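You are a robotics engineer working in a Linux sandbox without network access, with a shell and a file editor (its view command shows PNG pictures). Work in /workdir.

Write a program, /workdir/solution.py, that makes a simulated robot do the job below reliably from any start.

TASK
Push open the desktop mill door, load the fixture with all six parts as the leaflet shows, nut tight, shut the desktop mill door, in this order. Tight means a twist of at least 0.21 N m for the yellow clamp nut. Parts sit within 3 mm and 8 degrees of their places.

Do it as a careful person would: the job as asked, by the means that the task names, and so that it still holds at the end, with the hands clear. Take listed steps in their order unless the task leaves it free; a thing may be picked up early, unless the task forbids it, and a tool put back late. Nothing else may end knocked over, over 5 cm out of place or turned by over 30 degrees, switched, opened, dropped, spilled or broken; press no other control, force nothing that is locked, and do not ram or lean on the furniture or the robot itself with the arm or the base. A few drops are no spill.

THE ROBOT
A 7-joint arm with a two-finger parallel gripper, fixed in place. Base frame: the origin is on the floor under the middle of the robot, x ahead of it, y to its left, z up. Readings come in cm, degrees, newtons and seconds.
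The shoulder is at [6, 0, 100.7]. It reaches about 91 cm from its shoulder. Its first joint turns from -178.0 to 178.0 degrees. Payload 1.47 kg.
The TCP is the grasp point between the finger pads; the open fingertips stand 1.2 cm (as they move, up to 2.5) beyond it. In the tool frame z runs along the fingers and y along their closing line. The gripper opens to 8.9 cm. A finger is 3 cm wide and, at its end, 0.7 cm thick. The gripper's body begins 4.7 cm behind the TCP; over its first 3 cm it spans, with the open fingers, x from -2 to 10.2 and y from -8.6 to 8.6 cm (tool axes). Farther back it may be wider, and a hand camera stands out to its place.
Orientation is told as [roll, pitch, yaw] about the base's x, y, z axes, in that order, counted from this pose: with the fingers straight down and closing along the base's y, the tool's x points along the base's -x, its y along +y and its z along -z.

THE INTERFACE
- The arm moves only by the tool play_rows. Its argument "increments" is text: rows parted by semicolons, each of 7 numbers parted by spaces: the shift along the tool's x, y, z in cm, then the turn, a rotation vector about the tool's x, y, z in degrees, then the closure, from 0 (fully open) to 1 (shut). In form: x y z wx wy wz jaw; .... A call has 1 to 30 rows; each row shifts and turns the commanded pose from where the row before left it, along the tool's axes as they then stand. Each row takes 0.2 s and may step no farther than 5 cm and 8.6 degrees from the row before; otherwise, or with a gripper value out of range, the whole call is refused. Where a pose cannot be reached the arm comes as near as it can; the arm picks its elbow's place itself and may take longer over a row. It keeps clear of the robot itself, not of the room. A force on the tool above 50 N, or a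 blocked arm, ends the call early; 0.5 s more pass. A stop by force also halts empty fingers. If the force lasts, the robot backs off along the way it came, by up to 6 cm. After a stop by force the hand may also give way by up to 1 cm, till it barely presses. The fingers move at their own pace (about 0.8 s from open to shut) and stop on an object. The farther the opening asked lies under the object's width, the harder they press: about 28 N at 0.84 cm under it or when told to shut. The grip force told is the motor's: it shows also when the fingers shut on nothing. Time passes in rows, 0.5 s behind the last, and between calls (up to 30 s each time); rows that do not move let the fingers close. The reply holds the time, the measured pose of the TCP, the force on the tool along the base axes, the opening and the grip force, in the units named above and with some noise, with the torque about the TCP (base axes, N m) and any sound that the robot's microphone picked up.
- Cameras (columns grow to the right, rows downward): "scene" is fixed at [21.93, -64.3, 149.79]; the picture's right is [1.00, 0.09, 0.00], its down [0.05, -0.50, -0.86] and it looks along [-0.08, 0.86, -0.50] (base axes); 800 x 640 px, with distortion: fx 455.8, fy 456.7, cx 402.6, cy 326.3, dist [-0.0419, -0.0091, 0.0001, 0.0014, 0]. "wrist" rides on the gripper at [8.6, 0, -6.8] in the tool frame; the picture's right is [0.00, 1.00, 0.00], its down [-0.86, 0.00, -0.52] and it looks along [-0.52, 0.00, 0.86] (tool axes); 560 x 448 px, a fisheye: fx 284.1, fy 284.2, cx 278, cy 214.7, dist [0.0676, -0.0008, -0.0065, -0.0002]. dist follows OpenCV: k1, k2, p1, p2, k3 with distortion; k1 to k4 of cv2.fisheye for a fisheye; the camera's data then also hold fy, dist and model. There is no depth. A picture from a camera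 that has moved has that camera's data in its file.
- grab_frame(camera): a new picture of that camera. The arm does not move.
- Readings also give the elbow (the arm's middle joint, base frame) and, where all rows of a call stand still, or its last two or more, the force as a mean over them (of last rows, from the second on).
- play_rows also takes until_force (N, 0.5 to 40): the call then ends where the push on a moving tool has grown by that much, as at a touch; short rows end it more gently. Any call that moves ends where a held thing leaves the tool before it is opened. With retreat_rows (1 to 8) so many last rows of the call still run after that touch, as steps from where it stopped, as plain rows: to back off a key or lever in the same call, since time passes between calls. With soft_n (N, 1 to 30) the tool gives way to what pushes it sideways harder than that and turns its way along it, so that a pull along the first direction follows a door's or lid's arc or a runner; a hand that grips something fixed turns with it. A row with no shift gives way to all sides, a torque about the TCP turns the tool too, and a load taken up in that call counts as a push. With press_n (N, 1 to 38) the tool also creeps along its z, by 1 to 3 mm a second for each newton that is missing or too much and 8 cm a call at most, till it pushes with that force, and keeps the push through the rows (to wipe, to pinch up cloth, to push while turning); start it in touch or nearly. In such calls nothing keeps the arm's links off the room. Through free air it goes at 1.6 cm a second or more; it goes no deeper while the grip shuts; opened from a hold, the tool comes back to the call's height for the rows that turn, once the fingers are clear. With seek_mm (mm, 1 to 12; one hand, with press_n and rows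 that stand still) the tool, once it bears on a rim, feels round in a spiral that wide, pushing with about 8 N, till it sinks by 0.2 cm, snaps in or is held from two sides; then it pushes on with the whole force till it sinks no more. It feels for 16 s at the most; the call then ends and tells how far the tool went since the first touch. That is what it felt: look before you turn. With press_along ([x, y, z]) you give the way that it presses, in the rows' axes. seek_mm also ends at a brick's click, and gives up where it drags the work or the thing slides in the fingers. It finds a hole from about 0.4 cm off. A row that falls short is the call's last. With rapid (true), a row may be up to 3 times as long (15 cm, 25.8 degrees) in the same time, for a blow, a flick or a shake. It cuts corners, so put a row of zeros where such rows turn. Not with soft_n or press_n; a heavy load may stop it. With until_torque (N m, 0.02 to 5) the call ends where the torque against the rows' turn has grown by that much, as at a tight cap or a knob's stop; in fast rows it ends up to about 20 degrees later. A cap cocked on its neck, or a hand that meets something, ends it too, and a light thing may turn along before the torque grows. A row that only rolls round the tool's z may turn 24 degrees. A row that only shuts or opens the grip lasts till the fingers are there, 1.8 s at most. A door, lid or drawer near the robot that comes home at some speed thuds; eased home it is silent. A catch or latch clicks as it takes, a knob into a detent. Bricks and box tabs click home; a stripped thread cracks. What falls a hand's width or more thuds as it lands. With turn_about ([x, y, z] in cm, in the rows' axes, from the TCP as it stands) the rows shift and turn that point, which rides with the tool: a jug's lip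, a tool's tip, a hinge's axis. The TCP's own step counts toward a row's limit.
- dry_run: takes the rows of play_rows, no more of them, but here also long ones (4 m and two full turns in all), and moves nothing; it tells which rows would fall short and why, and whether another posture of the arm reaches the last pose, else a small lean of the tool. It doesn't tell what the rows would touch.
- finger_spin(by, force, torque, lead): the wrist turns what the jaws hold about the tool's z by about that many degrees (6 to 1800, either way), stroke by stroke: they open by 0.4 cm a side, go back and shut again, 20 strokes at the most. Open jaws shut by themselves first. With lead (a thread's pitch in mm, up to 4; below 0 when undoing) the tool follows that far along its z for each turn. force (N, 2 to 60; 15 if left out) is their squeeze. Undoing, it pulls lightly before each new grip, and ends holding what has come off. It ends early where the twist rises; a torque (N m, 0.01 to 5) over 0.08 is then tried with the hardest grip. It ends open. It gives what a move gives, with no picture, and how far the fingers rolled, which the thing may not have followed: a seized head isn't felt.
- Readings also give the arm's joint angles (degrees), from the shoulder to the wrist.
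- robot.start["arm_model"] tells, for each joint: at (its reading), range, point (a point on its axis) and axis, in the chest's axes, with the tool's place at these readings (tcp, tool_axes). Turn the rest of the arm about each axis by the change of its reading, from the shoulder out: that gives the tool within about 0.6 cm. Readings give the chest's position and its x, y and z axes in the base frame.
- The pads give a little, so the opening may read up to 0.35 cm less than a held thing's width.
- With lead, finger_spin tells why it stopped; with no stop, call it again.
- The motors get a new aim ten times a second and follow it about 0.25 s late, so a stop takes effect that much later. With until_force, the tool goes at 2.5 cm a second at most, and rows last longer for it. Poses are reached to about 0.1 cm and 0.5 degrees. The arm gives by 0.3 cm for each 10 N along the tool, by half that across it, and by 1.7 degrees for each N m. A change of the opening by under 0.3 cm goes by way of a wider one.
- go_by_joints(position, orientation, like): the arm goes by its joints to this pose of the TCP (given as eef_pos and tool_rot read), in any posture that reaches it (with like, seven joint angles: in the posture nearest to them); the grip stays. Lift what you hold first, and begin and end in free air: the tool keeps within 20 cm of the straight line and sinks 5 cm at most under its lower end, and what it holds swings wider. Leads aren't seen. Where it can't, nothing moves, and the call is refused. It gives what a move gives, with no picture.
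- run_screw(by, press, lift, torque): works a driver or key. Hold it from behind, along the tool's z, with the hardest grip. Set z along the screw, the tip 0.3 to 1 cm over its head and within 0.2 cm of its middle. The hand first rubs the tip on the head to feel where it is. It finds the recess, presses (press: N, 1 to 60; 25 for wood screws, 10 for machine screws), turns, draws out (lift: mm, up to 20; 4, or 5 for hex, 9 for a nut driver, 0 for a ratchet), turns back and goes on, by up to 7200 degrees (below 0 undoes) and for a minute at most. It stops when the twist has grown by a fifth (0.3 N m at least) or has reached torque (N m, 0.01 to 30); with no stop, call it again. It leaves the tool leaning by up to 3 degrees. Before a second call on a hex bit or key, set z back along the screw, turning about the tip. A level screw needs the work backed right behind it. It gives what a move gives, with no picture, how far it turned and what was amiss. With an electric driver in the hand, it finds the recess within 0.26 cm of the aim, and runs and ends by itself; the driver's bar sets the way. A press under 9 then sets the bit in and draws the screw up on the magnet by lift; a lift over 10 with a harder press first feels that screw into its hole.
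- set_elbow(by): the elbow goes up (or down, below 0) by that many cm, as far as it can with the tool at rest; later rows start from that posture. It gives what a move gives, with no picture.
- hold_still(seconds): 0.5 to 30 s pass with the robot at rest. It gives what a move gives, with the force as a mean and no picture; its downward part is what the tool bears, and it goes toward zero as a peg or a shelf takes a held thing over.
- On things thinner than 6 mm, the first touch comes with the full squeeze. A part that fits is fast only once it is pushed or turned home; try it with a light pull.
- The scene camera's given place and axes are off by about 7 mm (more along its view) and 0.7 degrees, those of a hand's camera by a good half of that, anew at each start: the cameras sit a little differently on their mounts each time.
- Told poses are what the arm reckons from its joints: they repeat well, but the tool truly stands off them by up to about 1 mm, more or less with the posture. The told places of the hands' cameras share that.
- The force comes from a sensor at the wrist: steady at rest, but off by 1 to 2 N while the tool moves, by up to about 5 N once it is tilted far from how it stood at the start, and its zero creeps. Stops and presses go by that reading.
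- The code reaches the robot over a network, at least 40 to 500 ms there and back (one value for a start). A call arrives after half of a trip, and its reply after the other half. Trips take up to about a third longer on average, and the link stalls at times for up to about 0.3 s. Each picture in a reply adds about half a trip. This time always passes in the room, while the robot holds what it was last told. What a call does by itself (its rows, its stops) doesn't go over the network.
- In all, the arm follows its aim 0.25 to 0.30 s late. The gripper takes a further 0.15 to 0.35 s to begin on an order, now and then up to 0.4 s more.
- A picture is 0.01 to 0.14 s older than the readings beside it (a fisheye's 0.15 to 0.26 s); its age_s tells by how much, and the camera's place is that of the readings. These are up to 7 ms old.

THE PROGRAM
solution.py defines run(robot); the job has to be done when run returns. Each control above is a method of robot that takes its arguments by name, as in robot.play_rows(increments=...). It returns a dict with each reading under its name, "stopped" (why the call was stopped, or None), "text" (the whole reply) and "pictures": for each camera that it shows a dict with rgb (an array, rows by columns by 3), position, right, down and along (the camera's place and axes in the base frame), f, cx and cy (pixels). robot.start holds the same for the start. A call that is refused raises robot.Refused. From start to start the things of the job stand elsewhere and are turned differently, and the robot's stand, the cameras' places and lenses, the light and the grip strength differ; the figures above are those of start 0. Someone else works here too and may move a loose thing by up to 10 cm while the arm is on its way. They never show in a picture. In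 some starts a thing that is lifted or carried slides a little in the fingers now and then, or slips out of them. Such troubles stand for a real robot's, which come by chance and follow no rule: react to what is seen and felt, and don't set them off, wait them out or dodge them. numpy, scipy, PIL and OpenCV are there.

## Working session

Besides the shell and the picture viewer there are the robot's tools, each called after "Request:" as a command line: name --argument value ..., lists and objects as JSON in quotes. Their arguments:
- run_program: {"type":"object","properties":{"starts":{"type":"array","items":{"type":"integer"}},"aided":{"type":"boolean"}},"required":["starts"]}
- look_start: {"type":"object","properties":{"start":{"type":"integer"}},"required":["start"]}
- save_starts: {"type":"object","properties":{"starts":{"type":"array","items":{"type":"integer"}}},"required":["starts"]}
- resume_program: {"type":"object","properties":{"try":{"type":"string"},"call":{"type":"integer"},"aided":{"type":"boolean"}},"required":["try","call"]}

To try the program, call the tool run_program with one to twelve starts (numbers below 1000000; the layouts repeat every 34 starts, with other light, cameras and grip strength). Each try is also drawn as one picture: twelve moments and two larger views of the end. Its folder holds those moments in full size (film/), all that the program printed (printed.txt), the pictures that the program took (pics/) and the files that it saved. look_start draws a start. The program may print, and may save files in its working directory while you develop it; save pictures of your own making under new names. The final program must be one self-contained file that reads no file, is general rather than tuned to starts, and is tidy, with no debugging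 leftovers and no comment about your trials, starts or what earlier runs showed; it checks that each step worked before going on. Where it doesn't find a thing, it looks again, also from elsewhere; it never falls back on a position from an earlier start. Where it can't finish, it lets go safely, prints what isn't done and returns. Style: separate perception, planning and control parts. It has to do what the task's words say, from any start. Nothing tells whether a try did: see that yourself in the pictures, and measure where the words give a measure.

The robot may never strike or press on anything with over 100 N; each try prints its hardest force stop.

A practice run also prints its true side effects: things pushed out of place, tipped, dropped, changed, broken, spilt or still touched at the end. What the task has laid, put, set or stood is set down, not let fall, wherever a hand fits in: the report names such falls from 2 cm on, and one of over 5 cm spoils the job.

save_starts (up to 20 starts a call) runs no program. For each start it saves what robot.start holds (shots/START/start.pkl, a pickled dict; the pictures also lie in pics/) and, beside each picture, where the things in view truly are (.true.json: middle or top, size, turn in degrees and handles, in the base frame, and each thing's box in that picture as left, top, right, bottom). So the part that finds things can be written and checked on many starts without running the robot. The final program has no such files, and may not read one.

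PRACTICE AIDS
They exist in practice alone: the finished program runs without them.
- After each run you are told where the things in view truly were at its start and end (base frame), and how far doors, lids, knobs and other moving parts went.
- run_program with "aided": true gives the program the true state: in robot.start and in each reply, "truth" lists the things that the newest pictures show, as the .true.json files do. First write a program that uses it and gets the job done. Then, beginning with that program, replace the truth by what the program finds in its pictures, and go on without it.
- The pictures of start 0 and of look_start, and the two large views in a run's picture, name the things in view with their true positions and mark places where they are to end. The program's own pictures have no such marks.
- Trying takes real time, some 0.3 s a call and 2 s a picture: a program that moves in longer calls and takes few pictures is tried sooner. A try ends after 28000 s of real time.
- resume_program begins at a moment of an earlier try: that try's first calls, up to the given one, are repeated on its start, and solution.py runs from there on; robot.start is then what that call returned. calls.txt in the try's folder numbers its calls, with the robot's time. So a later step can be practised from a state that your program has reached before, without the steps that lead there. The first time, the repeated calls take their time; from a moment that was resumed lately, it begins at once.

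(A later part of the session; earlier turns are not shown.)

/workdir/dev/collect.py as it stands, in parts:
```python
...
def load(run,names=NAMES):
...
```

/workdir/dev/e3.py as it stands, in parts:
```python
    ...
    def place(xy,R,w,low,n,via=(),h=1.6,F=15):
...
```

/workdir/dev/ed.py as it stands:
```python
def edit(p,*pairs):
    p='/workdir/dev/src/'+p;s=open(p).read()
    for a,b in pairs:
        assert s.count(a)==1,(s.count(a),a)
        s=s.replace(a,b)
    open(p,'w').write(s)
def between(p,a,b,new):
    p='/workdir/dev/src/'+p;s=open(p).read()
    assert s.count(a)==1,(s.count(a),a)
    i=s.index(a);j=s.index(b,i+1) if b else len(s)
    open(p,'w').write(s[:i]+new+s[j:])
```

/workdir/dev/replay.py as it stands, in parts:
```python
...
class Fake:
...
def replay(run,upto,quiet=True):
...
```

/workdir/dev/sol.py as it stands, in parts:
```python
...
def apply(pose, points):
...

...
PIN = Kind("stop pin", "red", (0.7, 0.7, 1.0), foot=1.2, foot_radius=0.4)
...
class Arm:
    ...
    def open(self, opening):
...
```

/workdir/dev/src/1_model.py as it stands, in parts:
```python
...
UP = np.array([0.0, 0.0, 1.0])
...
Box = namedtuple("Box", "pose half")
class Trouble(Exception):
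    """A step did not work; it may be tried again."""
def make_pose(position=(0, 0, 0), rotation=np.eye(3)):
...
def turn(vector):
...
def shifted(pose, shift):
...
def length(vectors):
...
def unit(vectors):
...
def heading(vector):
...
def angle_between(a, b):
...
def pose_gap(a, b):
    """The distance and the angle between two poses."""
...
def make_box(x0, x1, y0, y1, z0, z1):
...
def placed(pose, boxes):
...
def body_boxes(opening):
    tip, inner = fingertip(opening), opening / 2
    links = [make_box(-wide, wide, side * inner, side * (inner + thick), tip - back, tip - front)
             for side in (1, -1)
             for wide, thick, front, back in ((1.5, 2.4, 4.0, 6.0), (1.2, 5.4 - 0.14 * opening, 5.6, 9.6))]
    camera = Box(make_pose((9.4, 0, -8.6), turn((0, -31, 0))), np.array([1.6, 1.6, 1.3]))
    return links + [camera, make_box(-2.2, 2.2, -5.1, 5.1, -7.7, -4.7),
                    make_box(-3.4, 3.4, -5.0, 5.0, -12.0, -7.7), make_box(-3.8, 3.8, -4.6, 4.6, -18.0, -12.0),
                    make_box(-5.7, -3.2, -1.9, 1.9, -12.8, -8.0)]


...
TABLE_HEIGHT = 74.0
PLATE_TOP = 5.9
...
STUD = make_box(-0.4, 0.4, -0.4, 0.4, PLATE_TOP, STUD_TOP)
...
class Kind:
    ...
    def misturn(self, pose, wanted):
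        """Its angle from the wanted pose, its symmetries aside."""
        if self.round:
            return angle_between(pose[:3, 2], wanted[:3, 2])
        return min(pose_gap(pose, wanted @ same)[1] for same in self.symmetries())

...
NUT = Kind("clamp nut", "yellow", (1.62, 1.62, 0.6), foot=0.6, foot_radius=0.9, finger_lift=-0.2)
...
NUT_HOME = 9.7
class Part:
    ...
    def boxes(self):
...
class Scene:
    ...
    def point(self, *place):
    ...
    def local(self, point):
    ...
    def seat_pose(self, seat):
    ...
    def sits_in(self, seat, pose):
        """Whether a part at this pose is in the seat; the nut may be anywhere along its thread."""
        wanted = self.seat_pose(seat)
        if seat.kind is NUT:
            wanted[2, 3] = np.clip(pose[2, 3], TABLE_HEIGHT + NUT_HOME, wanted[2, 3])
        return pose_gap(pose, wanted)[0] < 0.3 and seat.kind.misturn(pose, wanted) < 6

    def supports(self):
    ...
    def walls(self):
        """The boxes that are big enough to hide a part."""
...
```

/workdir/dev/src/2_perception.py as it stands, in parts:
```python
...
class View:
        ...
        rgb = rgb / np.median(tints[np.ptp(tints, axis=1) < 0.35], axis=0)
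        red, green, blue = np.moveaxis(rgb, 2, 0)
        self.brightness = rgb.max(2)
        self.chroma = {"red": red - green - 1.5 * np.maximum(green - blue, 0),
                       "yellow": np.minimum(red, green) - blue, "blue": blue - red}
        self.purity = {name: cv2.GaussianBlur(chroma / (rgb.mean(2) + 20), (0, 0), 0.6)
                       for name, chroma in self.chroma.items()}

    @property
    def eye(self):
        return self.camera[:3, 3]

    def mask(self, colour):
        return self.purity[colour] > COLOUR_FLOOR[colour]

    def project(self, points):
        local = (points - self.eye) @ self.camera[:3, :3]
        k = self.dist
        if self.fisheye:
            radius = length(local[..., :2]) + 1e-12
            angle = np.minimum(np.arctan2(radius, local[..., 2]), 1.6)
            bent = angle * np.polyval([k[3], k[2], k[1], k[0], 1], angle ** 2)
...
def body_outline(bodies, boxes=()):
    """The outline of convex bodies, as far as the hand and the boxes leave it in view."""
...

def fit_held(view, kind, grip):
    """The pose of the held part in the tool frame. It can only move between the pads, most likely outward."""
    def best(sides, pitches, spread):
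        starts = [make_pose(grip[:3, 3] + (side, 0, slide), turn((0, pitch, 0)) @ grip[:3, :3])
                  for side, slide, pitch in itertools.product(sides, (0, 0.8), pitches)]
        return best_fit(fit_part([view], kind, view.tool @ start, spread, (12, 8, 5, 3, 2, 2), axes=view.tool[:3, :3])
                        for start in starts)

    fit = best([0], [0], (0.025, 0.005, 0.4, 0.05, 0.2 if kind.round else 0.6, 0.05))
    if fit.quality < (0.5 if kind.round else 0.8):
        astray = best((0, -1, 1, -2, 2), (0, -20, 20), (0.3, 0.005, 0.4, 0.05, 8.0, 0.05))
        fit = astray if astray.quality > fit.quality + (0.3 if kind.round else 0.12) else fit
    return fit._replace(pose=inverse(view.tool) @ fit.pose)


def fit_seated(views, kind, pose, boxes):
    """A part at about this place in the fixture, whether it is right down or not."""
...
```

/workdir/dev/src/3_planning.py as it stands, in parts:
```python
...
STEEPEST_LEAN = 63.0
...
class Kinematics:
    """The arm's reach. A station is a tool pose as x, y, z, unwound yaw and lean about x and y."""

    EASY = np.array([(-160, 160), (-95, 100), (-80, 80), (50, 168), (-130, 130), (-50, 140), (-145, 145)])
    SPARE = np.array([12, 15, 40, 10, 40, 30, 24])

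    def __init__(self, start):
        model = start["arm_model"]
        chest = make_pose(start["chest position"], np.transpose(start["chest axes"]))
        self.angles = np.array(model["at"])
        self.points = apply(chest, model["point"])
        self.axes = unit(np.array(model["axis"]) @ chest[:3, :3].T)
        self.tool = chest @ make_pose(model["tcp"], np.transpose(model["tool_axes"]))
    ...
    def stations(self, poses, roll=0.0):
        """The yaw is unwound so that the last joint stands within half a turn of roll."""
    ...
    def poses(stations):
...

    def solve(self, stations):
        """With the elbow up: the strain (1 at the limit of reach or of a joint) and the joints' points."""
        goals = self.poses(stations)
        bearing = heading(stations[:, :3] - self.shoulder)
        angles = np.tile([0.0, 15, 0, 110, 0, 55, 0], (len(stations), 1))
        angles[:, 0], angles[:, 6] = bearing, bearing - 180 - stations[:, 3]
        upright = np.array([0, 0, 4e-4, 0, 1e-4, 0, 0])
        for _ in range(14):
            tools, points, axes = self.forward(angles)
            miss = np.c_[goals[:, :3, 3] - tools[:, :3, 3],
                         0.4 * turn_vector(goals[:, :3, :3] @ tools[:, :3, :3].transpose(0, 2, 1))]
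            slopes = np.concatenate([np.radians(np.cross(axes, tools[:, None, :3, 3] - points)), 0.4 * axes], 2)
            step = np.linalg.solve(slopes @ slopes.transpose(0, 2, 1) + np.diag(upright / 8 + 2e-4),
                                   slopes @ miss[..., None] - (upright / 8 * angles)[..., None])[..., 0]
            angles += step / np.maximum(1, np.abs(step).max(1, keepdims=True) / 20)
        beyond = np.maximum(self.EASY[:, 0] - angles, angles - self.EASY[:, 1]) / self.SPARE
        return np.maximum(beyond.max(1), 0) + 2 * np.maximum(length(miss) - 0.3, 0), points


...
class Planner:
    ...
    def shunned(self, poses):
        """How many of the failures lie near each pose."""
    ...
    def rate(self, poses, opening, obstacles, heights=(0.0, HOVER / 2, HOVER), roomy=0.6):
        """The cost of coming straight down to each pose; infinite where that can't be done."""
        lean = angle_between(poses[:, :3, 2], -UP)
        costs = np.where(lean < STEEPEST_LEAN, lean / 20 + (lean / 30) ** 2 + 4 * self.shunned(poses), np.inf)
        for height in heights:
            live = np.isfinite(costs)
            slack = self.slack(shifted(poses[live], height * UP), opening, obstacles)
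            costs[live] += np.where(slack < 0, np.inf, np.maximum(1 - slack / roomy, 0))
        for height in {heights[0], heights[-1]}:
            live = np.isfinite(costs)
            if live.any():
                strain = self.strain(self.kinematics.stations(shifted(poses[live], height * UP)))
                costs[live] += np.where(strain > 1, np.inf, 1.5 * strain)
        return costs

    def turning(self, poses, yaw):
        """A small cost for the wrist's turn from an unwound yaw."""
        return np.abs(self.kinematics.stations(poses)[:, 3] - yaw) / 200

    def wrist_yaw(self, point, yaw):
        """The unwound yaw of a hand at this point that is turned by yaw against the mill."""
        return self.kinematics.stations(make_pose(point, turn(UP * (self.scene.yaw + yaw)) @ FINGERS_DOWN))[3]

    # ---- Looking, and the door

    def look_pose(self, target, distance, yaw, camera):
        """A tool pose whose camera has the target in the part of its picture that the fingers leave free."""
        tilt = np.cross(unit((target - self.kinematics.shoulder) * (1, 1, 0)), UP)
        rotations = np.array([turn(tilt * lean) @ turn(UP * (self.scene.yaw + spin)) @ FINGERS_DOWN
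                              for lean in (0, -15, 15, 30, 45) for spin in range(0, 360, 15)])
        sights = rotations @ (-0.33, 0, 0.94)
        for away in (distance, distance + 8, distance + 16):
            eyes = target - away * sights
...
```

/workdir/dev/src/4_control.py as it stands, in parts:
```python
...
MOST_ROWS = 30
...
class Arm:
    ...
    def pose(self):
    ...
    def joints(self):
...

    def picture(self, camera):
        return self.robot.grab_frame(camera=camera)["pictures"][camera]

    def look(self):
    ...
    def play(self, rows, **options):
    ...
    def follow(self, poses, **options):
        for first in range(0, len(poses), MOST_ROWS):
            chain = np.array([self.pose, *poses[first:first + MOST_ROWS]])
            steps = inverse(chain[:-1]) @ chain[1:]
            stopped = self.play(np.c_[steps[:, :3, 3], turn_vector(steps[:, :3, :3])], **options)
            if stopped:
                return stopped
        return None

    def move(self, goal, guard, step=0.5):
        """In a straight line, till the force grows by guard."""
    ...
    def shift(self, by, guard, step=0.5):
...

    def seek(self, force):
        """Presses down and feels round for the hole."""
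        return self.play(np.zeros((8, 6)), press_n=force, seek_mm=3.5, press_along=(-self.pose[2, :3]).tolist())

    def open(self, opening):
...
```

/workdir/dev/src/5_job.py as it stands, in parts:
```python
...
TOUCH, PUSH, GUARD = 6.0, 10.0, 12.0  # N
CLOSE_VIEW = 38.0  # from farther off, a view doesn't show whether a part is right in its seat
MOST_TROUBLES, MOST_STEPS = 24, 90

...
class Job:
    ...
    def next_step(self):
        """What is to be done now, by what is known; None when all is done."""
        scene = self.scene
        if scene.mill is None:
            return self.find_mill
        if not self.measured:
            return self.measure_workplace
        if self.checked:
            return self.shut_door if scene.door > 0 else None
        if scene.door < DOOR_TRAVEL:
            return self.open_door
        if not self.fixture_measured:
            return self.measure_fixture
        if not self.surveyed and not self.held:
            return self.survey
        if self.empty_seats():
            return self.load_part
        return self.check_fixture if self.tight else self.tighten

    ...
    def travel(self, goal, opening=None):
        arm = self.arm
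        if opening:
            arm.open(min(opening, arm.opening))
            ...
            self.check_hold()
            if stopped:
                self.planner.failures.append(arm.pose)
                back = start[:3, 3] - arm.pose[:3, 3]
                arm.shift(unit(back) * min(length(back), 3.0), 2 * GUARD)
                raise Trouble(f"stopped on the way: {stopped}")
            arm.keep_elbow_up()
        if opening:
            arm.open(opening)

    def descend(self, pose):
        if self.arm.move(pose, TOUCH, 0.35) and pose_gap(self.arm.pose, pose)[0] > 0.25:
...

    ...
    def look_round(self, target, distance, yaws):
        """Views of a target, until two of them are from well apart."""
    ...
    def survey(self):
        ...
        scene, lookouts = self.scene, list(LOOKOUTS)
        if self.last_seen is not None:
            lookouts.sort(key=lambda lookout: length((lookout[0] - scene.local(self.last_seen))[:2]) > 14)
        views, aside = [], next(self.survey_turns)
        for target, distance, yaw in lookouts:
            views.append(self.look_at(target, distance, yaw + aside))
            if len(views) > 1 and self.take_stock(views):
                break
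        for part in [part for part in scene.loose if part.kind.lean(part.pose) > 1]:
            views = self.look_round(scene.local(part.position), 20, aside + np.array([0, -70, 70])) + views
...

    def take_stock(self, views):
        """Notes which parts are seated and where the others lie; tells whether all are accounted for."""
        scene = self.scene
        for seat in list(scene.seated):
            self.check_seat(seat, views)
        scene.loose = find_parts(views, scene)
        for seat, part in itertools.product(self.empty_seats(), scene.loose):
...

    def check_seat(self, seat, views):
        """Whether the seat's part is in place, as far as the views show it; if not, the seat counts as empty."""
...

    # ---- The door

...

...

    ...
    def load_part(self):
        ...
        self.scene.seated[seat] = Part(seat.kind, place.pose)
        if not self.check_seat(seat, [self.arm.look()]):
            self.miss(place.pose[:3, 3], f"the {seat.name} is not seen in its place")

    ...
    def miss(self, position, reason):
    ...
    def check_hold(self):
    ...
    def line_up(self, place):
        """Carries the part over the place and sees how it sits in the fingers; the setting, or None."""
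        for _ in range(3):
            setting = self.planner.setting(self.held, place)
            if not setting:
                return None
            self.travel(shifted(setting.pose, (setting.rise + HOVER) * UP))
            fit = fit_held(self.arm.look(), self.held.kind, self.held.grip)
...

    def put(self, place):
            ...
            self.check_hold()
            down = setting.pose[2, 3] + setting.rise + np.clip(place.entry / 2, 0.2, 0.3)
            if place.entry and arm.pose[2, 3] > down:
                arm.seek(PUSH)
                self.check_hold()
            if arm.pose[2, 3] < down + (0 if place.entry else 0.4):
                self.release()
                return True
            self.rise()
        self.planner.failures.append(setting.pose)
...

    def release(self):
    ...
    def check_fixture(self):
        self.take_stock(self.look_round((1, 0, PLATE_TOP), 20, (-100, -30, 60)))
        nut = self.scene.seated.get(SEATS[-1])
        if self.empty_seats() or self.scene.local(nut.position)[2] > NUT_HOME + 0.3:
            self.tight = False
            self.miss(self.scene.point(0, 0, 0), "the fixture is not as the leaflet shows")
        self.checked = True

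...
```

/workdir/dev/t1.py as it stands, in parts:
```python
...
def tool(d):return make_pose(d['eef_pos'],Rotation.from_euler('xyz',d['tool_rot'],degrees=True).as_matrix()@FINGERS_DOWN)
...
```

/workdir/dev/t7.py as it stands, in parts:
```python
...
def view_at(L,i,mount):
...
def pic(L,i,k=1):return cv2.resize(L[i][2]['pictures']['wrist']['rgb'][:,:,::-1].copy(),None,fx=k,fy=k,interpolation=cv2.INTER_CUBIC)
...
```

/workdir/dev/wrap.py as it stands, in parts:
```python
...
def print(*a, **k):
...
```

```bash
cd /workdir/dev; export OMP_NUM_THREADS=1 OPENBLAS_NUM_THREADS=1; cat t17.py; cat > t20.py <<'E'
from t7 import *
o=[]
for run,i in (('015_start71',None),('015_start67',None)):
    T=open(f'/workdir/runs/{run}/log.txt').read().split('\n')
    k=[j for j,l in enumerate(T) if 'fit_held' in l and ('-57.5' in l or '-55.6' in l)][0];i=int(T[k-1].split()[0])
    m,job,L=replay(run,i-1);v=view_at(L,i,job.arm.mount);g=job.held.grip
    im=pic(L,i,5);P=v.project(apply(v.tool@g,PIN.solid));c=((P.mean(0)+.5)*5).astype(int)
    a=im[c[1]-300:c[1]+300,c[0]-200:c[0]+200].copy()
    for p in P:cv2.circle(im,tuple(((p+.5)*5).astype(int)),1,(0,255,0),-1)
    pts=body_outline([PIN.body])(v,v.tool@g)[0];print(run,i,len(pts))
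    o+=[a,im[c[1]-300:c[1]+300,c[0]-200:c[0]+200]]
cv2.imwrite('a.png',np.hstack(o))
E
python t20.py
```

```text
from t5 import *
seed=int(sys.argv[1]);rng=np.random.default_rng(seed);N=int(sys.argv[2]);bad=0;mode=sys.argv[3] if len(sys.argv)>3 else 'move'
W={}
for n in range(N):
    s=int(rng.integers(34));d,sc=world(s)
    if s not in W:W[s]=search_leaflet([View(p) for p in d['pictures'].values()],sc)
    sc.leaflet=W[s] if W[s] is not None else sc.mill@flat_pose(19,-44,0,-8)
    if len(sc.loose)<6:continue
    sc.door=31;kin=Kinematics(d);pl=Planner(kin,sc);k=int(rng.integers(6))
    for seat in SEATS[:k]:
        sc.loose.remove([p for p in sc.loose if p.kind is seat.kind][0]);sc.seated[seat]=Part(seat.kind,sc.seat_pose(seat))
    seat=SEATS[k];part=[p for p in sc.loose if p.kind is seat.kind][0];obs=[b for b in sc.obstacles(without=part) if b.half[0]<100]
    while True:
        a=rng.uniform(0,7);r=rng.uniform(4,10);P=shifted(part.pose,r*np.array([np.cos(a),np.sin(a),0]))@flat_pose(0,0,0,rng.uniform(-30,30))
        if mode=='drop':
            x,y=rng.uniform(-21,-5),rng.uniform(-30,6);z=3.5 if x>-11.8 and y>-17 else 0
            P=sc.mill@flat_pose(x,y,z+part.kind.depth(np.eye(3))+.003,rng.uniform(0,360))
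        x,y,_=sc.local(P[:3,3])
        if box_gaps(P[None],part.kind.boxes,obs).min()>(.2 if mode=='move' else .002) and x>-21 and y>-58:break
    part.pose=P;place=Place(sc.seat_pose(seat),seat.entry,seat.slack);tag=f'{s} {seat.name} at {x:.1f} {y:.1f} yaw {wrap(heading(P[:3,0])-sc.yaw):.0f} reach {length((P[:3,3]-kin.shoulder)[:2]):.0f}'
    try:
        cur=pl.look_pose(sc.point(2,-40,0),34,-45,np.array([8.6,0,-6.8]))
        for hop in range(4):
            Pn=pl.transfer(part,place) or pl.relay(part,place)
            if not Pn:raise Trouble('NO PLAN')
            held=Held(seat.kind,inverse(Pn.grasp)@part.pose,Pn.width);g=shifted(Pn.grasp,5*UP);st='to'
            pl.route(cur,0,g,grasp_opening(Pn.width));sc.loose.remove(part);S=pl.setting(held,Pn.place);cur=shifted(S.pose,5*UP);tag+=' carry'
            pl.route(g,0,cur,Pn.width,held)
            if Pn.place is place:break
            part=Part(seat.kind,Pn.place.pose);sc.loose.append(part);tag+=f' relay{seat.kind.lean(part.pose):.0f}'
        else:raise Trouble('LOOP')
        if 'relay9' in tag:print('odd',tag)
    except Trouble as e:bad+=1;print(tag,e,flush=True)
print('bad',bad,'of',N)
replayed to 137
015_start71 138 53
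replayed to 171
015_start67 172 49
```

View /workdir/dev/a.png

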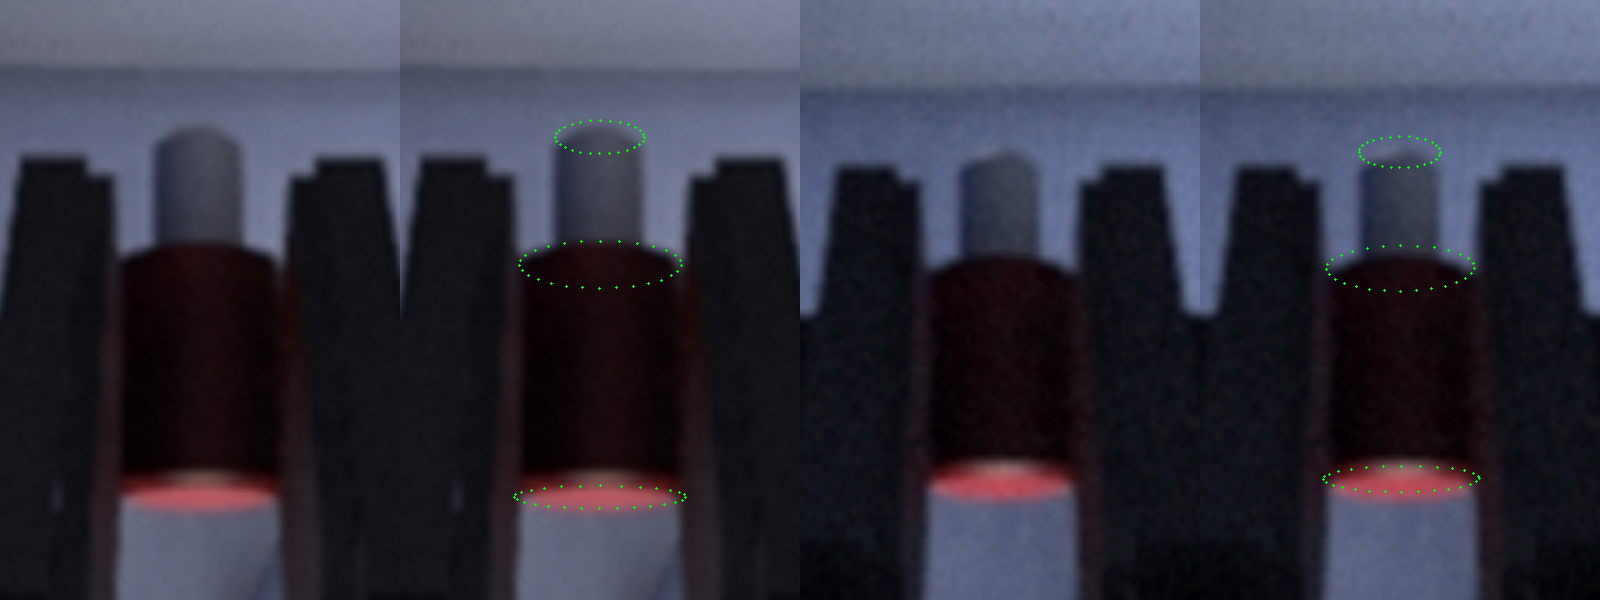

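```bash
cd /workdir/dev; cp -r src src_v1; cat > p.py <<'E'
from ed import *
edit('1_model.py',
('''    camera = Box(make_pose((9.4, 0, -8.6), turn((0, -31, 0))), np.array([1.6, 1.6, 1.3]))
    return links + [camera, make_box(-2.2, 2.2, -5.1, 5.1, -7.7, -4.7),
''','''    camera = Box(make_pose((9.3, 0, -8.3), turn((0, -31, 0))), np.array([1.6, 1.6, 1.55]))
    bracket = Box(make_pose((6.0, 0, -10.0), turn((0, -31, 0))), np.array([3.2, 1.0, 0.6]))
    return links + [camera, bracket, make_box(-2.2, 2.8, -5.1, 5.1, -7.7, -4.7),
'''),
('''        """Whether a part at this pose is in the seat; the nut may be anywhere along its thread."""
        wanted = self.seat_pose(seat)
        if seat.kind is NUT:
            wanted[2, 3] = np.clip(pose[2, 3], TABLE_HEIGHT + NUT_HOME, wanted[2, 3])
        return pose_gap(pose, wanted)[0] < 0.3 and seat.kind.misturn(pose, wanted) < 6
''','''        """Whether a part seen at this pose is in the seat. It can't be too deep, so only its excess height counts."""
        wanted = self.seat_pose(seat)
        offset = pose[:3, 3] - wanted[:3, 3]
        return length(offset[:2]) < 0.35 and -1 < offset[2] < 0.3 and seat.kind.misturn(pose, wanted) < 6
'''),
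('''        """Its angle from the wanted pose, its symmetries aside."""
        if self.round:
            return angle_between(pose[:3, 2], wanted[:3, 2])
''','''        """The angle of its body from the wanted pose, the body's symmetries aside."""
        if self.round:
            return min(angle_between(pose[:3, 2], end * wanted[:3, 2]) for end in (1, -1))
'''))
edit('2_perception.py',
('''    if fit.quality < (0.5 if kind.round else 0.8):''','''    if fit.quality < 0.8 and not kind.round:'''),
('''fit.quality + (0.3 if kind.round else 0.12) else fit''','''fit.quality + 0.12 else fit'''))
edit('3_planning.py',
('''(50, 168), (-130, 130), (-50, 140), (-145, 145)])
    SPARE = np.array([12, 15, 40, 10, 40, 30, 24])''','''(50, 168), (-100, 100), (25, 140), (-145, 145)])
    SPARE = np.array([12, 15, 40, 10, 30, 14, 24])'''),
('''    def solve(self, stations):
        """With the elbow up: the strain (1 at the limit of reach or of a joint) and the joints' points."""
        goals = self.poses(stations)
        bearing = heading(stations[:, :3] - self.shoulder)
        angles = np.tile([0.0, 15, 0, 110, 0, 55, 0], (len(stations), 1))
        angles[:, 0], angles[:, 6] = bearing, bearing - 180 - stations[:, 3]
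''','''    def usual_posture(self, stations):
        """Rough joint angles for the stations, with the elbow up and the wrist bent down."""
        bearing = heading(stations[:, :3] - self.shoulder)
        angles = np.tile([0.0, 15, 0, 110, 0, 55, 0], (len(stations), 1))
        angles[:, 0], angles[:, 6] = bearing, bearing - 180 - stations[:, 3]
        return angles

    def solve(self, stations):
        """In the usual posture: the strain (1 at the limit of reach or of a joint) and the joints' points."""
        goals, angles = self.poses(stations), self.usual_posture(stations)
'''),
('''        costs = np.where(lean < STEEPEST_LEAN, lean / 20 + (lean / 30) ** 2 + 4 * self.shunned(poses), np.inf)
''','''        costs = np.where(lean < STEEPEST_LEAN, lean / 20 + (lean / 30) ** 2, np.inf)
'''),
('''                strain = self.strain(self.kinematics.stations(shifted(poses[live], height * UP)))
                costs[live] += np.where(strain > 1, np.inf, 1.5 * strain)
''','''                ends = shifted(poses[live], height * UP)
                strain = self.strain(self.kinematics.stations(ends))
                costs[live] += np.where(strain > 1, np.inf, 1.5 * strain) + 4 * self.shunned(ends)
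'''),
('''    # ---- Looking, and the door
''','''    # ---- Free air, looking, and the door

    def high_pose(self, pose):
        """A pose of the same bearing and yaw, high over everything and leaning a little outward."""
        station = self.kinematics.stations(pose[None])
        outward = unit((pose[:3, 3] - self.kinematics.shoulder) * (1, 1, 0))
        station[0, :3] = self.kinematics.shoulder * (1, 1, 0) + 42 * outward + (TABLE_HEIGHT + 43) * UP
        station[0, 4:] = 20 * np.cross(outward, UP)[:2]
        return self.kinematics.poses(station)[0]
'''))
edit('4_control.py',
('''    def picture(self, camera):''','''    @property
    def tangled(self):
        """Whether the shoulder or the wrist has flipped over, so that the planned routes may not be followed."""
        return abs(self.joints[2]) > 110 or abs(self.joints[4]) > 135 or self.joints[5] < -20

    def picture(self, camera):'''),
('''            if stopped:
                return stopped
        return None
''','''            if stopped:
                return stopped
            distance, angle = pose_gap(self.pose, chain[-1])
            if distance > 1.2 or angle > 3:
                return "the arm fell short"
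        return None
'''),
('''            chain = np.array([self.pose, *poses[first:first + MOST_ROWS]])
''','''            chain = np.array([self.pose, *poses[first:first + MOST_ROWS]])
'''),
('''    def seek(self, force):
        """Presses down and feels round for the hole."""
        return self.play(np.zeros((8, 6)), press_n=force, seek_mm=3.5, press_along=(-self.pose[2, :3]).tolist())
''','''    def seek(self, force, width):
        """Presses down and feels round for the hole, so many mm wide."""
        return self.play(np.zeros((8, 6)), press_n=force, seek_mm=width, press_along=(-self.pose[2, :3]).tolist())

    def change_posture(self, angles):
        self.reading = self.robot.go_by_joints(position=self.reading["eef_pos"], orientation=self.reading["tool_rot"],
                                               like=angles.tolist())
        return self.reading["stopped"]
'''))
edit('5_job.py',
('''CLOSE_VIEW = 38.0  # from farther off, a view doesn't show whether a part is right in its seat
''',''),
('''        if not self.measured:
            return self.measure_workplace
''','''        if self.arm.tangled and not (self.checked and scene.door == 0):
            return self.untangle
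        if not self.measured:
            return self.measure_workplace
'''),
('''                self.planner.failures.append(arm.pose)
                back = start[:3, 3] - arm.pose[:3, 3]
                arm.shift(unit(back) * min(length(back), 3.0), 2 * GUARD)
                raise Trouble(f"stopped on the way: {stopped}")
''','''                self.planner.failures += [arm.pose, goal]
                way = [start, *leg.poses]
                reached = int(np.argmin([np.dot(pose_gap(arm.pose, pose), (1, 0.3)) for pose in way]))
                arm.move(way[max(reached - 3, 0)], 2 * GUARD)
                raise Trouble(f"stopped on the way: {stopped}")
'''),
('''    def descend(self, pose):''','''    def untangle(self):
        """Goes up into free air and brings the arm back to its usual posture."""
        arm, kinematics = self.arm, self.planner.kinematics
        high = self.planner.high_pose(arm.pose)
        if not arm.shift(UP * max(TABLE_HEIGHT + 27 - arm.pose[2, 3], 0), GUARD, 1.0):
            arm.move(high, GUARD, 1.0)
        if pose_gap(arm.pose, high)[0] > 4:
            self.travel(high)
        stopped = arm.change_posture(kinematics.usual_posture(kinematics.stations(arm.pose[None]))[0])
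        self.check_hold()
        if stopped or arm.tangled:
            raise Trouble("the arm is not back in its usual posture")

    def descend(self, pose):'''),
('''        if self.last_seen is not None:
            lookouts.sort(key=lambda lookout: length((lookout[0] - scene.local(self.last_seen))[:2]) > 14)
        views, aside = [], next(self.survey_turns)
''','''        views, aside = [], next(self.survey_turns)
        if self.last_seen is not None:
            lookouts.sort(key=lambda lookout: length((lookout[0] - scene.local(self.last_seen))[:2]) > 14)
            if scene.seated and length(scene.local(self.last_seen)[:2]) < 12:
                views = self.inspect_seats()
'''),
('''        """Notes which parts are seated and where the others lie; tells whether all are accounted for."""
        scene = self.scene
        for seat in list(scene.seated):
            self.check_seat(seat, views)
''','''        """Notes where the parts that aren't known to be seated lie; tells whether all are accounted for."""
        scene = self.scene
'''),
('''        if not self.check_seat(seat, [self.arm.look()]):''','''        if self.amiss(seat, [self.arm.look()]):'''),
('''        for _ in range(3):
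            setting = self.line_up(place)
            if not setting:
                return False
''','''        for spiral in (3.5, 6.0, 6.0) if place.entry else (None,):
            setting = self.line_up(place)
            if not setting:
                return False
'''),
('''            down = setting.pose[2, 3] + setting.rise + np.clip(place.entry / 2, 0.2, 0.3)
            if place.entry and arm.pose[2, 3] > down:
                arm.seek(PUSH)
                self.check_hold()
            if arm.pose[2, 3] < down + (0 if place.entry else 0.4):
                self.release()
                return True
''','''            down = setting.pose[2, 3] + setting.rise + (min(place.entry / 2, 0.3) or 0.6)
            if place.entry and arm.pose[2, 3] > down:
                arm.seek(PUSH, spiral)
                self.check_hold()
            if arm.pose[2, 3] < down + (0 if place.entry else 1.2):
                self.surveyed &= arm.pose[2, 3] < down
                self.release()
                return True
'''),
('''        self.take_stock(self.look_round((1, 0, PLATE_TOP), 20, (-100, -30, 60)))
''','''        self.inspect_seats()
'''),
('''            self.miss(self.scene.point(0, 0, 0), "the fixture is not as the leaflet shows")''','''            self.miss(self.scene.point(0, 0, 0), "the fixture is not as the leaflet shows")'''),
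)
between('5_job.py','    def check_seat(self, seat, views):','    # ---- The door','''    def amiss(self, seat, views):
        """Whether the views show that the seat's part is not in its place."""
        scene, part = self.scene, self.scene.seated[seat]
        others = [box for other in scene.seated.values() if other is not part for box in other.boxes()]
        fit = fit_seated(views, seat.kind, part.pose, others + scene.walls() + placed(scene.mill, [STUD]))
        if fit.views and (fit.quality < 0.45 or not scene.sits_in(seat, fit.pose)):
            return True
        if seat.kind is NUT:
            part.pose = fit.pose
        return False

    def inspect_seats(self):
        """Looks at the seated parts from close by; a seat that is amiss from two sides counts as empty."""
        doubtful, views = list(self.scene.seated), []
        for yaws in ((-100, -30, 60), (10, -65, 80)):
            if doubtful:
                views = self.look_round((1, 0, PLATE_TOP), 20, yaws)
                doubtful = [seat for seat in doubtful if self.amiss(seat, views)]
        for seat in doubtful:
            del self.scene.seated[seat]
        return views

''')
E
python p.py; ./build.sh w; export OMP_NUM_THREADS=1 OPENBLAS_NUM_THREADS=1; nproc; cat t6.py
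```

```text
1
from t5 import *
def desc(sc,kin,p):
    st=kin.stations(p);return f"yaw {wrap(st[3]-sc.yaw):.0f} lean {length(st[4:]):.0f}"
def rdesc(sc,legs):
    P=np.array([p[:3,3] for l in legs for p in l.poses]);return f"[{len(legs)} legs {len(P)} rows near {sum(len(l.poses) for l in legs if l.near)} top {P[:,2].max()-74:.0f}]"
for s in map(int,sys.argv[1:]):
    d,sc=world(s);sc.leaflet=search_leaflet([View(p) for p in d['pictures'].values()],sc)
    kin=Kinematics(d);pl=Planner(kin,sc);cur=tool(d);roll=d['joint angles'][6];cam=np.array([8.6,0,-6.8]);t0=time.time()
    print('==',s,None if sc.leaflet is None else sc.local(sc.leaflet[:3,3]))
    def go(g,o,held=None):
        global cur,roll
        t=time.time();legs=pl.route(cur,roll,g,o,held);cur=g;roll=0;return rdesc(sc,legs)+f'{time.time()-t:.1f}s'
    try:
        for tg,D,y in (((-5,-30,0),36,0),((3,-40,0),36,-30)):
            p=pl.look_pose(sc.point(*tg),D,y,cam);print(' look',desc(sc,kin,p),go(p,8.88),end='')
        p=pl.cage_pose(31);print('\n door',desc(sc,kin,p),go(shifted(p,5*UP),4.6),end='');sc.door=31;cur=shifted(cur,31*sc.mill[:3,1])
        for y in (0,-60):
            p=pl.look_pose(sc.point(3.5,0,5.9),16,y,cam);print(' fix',desc(sc,kin,p),go(p,8.88),end='')
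        print()
        for seat in SEATS:
          while seat not in sc.seated:
            t=time.time();place=Place(sc.seat_pose(seat),seat.entry,seat.slack);parts=[p for p in sc.loose if p.kind is seat.kind]
            plans=[x for x in (pl.transfer(p,place) for p in parts) if x] or [x for x in (pl.relay(p,place) for p in parts) if x]
            if not plans:raise Trouble('NO PLAN '+seat.name)
            P=min(plans,key=lambda x:x.cost);t=time.time()-t;held=Held(seat.kind,inverse(P.grasp)@P.part.pose,P.width)
            r1=go(shifted(P.grasp,5*UP),grasp_opening(P.width));sc.loose.remove(P.part);S=pl.setting(held,P.place)
            print(f' {seat.name[:11]:11} {"" if P.place is place else "RELAY"} {sc.local(P.part.position)[:2].round(0)} c{P.cost:.1f} {t:.1f}s',desc(sc,kin,P.grasp),held.grip[[0,2],3].round(1),r1,'->',desc(sc,kin,S.pose),S.rise,go(shifted(S.pose,5*UP),P.width,held))
            if P.place is place:sc.seated[seat]=Part(seat.kind,place.pose)
            else:sc.loose.append(Part(seat.kind,P.place.pose))
        p=pl.cage_pose(0);print(' shut',desc(sc,kin,p),go(shifted(p,5*UP),4.6),f'total {time.time()-t0:.0f}s')
    except Trouble as e:print('TROUBLE',e)
```

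```bash
cd /workdir/dev; export OMP_NUM_THREADS=1 OPENBLAS_NUM_THREADS=1; python - <<'E'
import pickle,numpy as np
J=np.array([pickle.load(open(f'/workdir/shots/{s}/start.pkl','rb'))['joint angles'] for s in range(34)]);print(J.min(0),J.max(0))
E
time python t6.py $(seq 0 33) > o1.txt; grep -E "==|TROUBLE|RELAY| c([89]|1[0-9])\." o1.txt | cut -c1-190 | grep -B1 -v "==" | grep -v "^--"
```

```text
[-105.1  -53.   -55.3   89.9  -35.9   74.7 -152.9] [ 88.6   2.   71.8 128.6  49.9 104.5 152.1]
== 0 [ 19.4 -47.1   0. ]
 right blank RELAY [ 10. -23.] c3.9 0.3s yaw 99 lean 10 [-0.5  2.2] [7 legs 62 rows near 5 top 29]0.4s -> yaw -90 lean 10 0.0 [2 legs 28 rows near 1 top 8]0.1s
== 2 [ 14.5 -45.7   0. ]
 clamp bar    [ -4. -23.] c9.2 0.1s yaw 72 lean 10 [-2.2  2.9] [5 legs 68 rows near 0 top 29]0.5s -> yaw 90 lean 10 0.2 [6 legs 27 rows near 3 top 15]0.3s
== 6 None
 clamp bar    [ -6. -23.] c8.9 0.1s yaw 120 lean 10 [-2.2  2.9] [5 legs 60 rows near 0 top 29]0.4s -> yaw 90 lean 10 0.2 [7 legs 30 rows near 3 top 15]0.3s
== 8 [ 15.9 -39.4   0. ]
 clamp bar    [ -3. -22.] c10.7 0.1s yaw 117 lean 20 [-0.4  1.8] [5 legs 56 rows near 4 top 29]0.2s -> yaw 0 lean 20 0.0 [5 legs 65 rows near 2 top 14]0.3s
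== 10 [ 18.  -41.5   0. ]
 right blank RELAY [ -3. -24.] c4.2 0.3s yaw 97 lean 0 [-1.3  1.8] [5 legs 63 rows near 0 top 29]0.4s -> yaw 90 lean 0 0.0 [1 legs 3 rows near 0 top 8]0.1s
== 11 [ 20.8 -45.    0. ]
 clamp bar    [ -5. -24.] c8.1 0.1s yaw -28 lean 10 [2.2 2.9] [5 legs 26 rows near 4 top 13]0.5s -> yaw -90 lean 10 0.2 [5 legs 28 rows near 2 top 15]0.1s
== 12 [ 20.8 -42.2   0. ]
 right blank RELAY [  2. -22.] c7.2 0.2s yaw 94 lean 20 [0.1 2.3] [3 legs 35 rows near 0 top 29]0.1s -> yaw 90 lean 20 0.0 [1 legs 4 rows near 0 top 8]0.1s
== 15 [ 20.8 -45.    0. ]
 right blank  [ -6. -24.] c11.7 0.1s yaw 153 lean 30 [-0.9  3.4] [8 legs 58 rows near 5 top 15]0.7s -> yaw 0 lean 30 0.0 [5 legs 51 rows near 5 top 15]0.4s
== 21 [ 26.4 -39.4   0. ]
 right stop   [-15. -17.] c8.2 0.1s yaw -13 lean 20 [-1.   2.6] [3 legs 14 rows near 4 top 15]0.1s -> yaw 0 lean 20 0.0 [2 legs 14 rows near 0 top 14]0.2s
== 22 [ 24.43 -43.52   0.  ]
 clamp bar    [  1. -25.] c8.2 0.1s yaw -160 lean 10 [2.2 2.9] [6 legs 34 rows near 6 top 15]0.6s -> yaw -90 lean 10 0.2 [5 legs 37 rows near 2 top 15]0.2s
== 23 [ 15.2 -44.3   0. ]
 clamp bar    [  2. -23.] c9.4 0.1s yaw 77 lean 10 [-1.3  1.6] [4 legs 62 rows near 0 top 29]0.2s -> yaw -0 lean 10 0.0 [4 legs 69 rows near 0 top 14]0.5s
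== 25 [ 20.8 -43.6   0. ]
 right blank RELAY [ -0. -22.] c7.1 0.3s yaw 74 lean 10 [-1.3  2.3] [6 legs 67 rows near 3 top 29]0.3s -> yaw -90 lean 10 0.0 [2 legs 31 rows near 2 top 8]0.1s
== 28 [ 19.98 -45.     0.  ]
 clamp bar    [  4. -22.] c9.8 0.1s yaw 114 lean 20 [0.1 1.7] [4 legs 28 rows near 4 top 29]0.2s -> yaw 0 lean 20 0.0 [6 legs 64 rows near 1 top 15]0.5s
== 32 [ 17.3 -43.6   0. ]
 clamp bar    [  8. -24.] c8.4 0.2s yaw 89 lean 10 [0.  2.5] [7 legs 60 rows near 5 top 29]0.5s -> yaw -90 lean 10 0.6000000000000001 [8 legs 63 rows near 2 top 15]0.7s
 clamp nut    [ -4. -20.] c9.0 0.1s yaw 101 lean 20 [-1.   2.5] [6 legs 47 rows near 8 top 29]0.1s -> yaw -15 lean 20 0.0 [8 legs 71 rows near 3 top 17]0.5s
real	4m9.092s
user	4m7.759s
sys	0m0.789s
```

```bash
cd /workdir/dev; export OMP_NUM_THREADS=1 OPENBLAS_NUM_THREADS=1; (nice python t17.py 11 150 > o2.txt 2>&1; nice python t17.py 12 100 drop >> o2.txt 2>&1) &
sleep 1; echo started
```

```text
started
```

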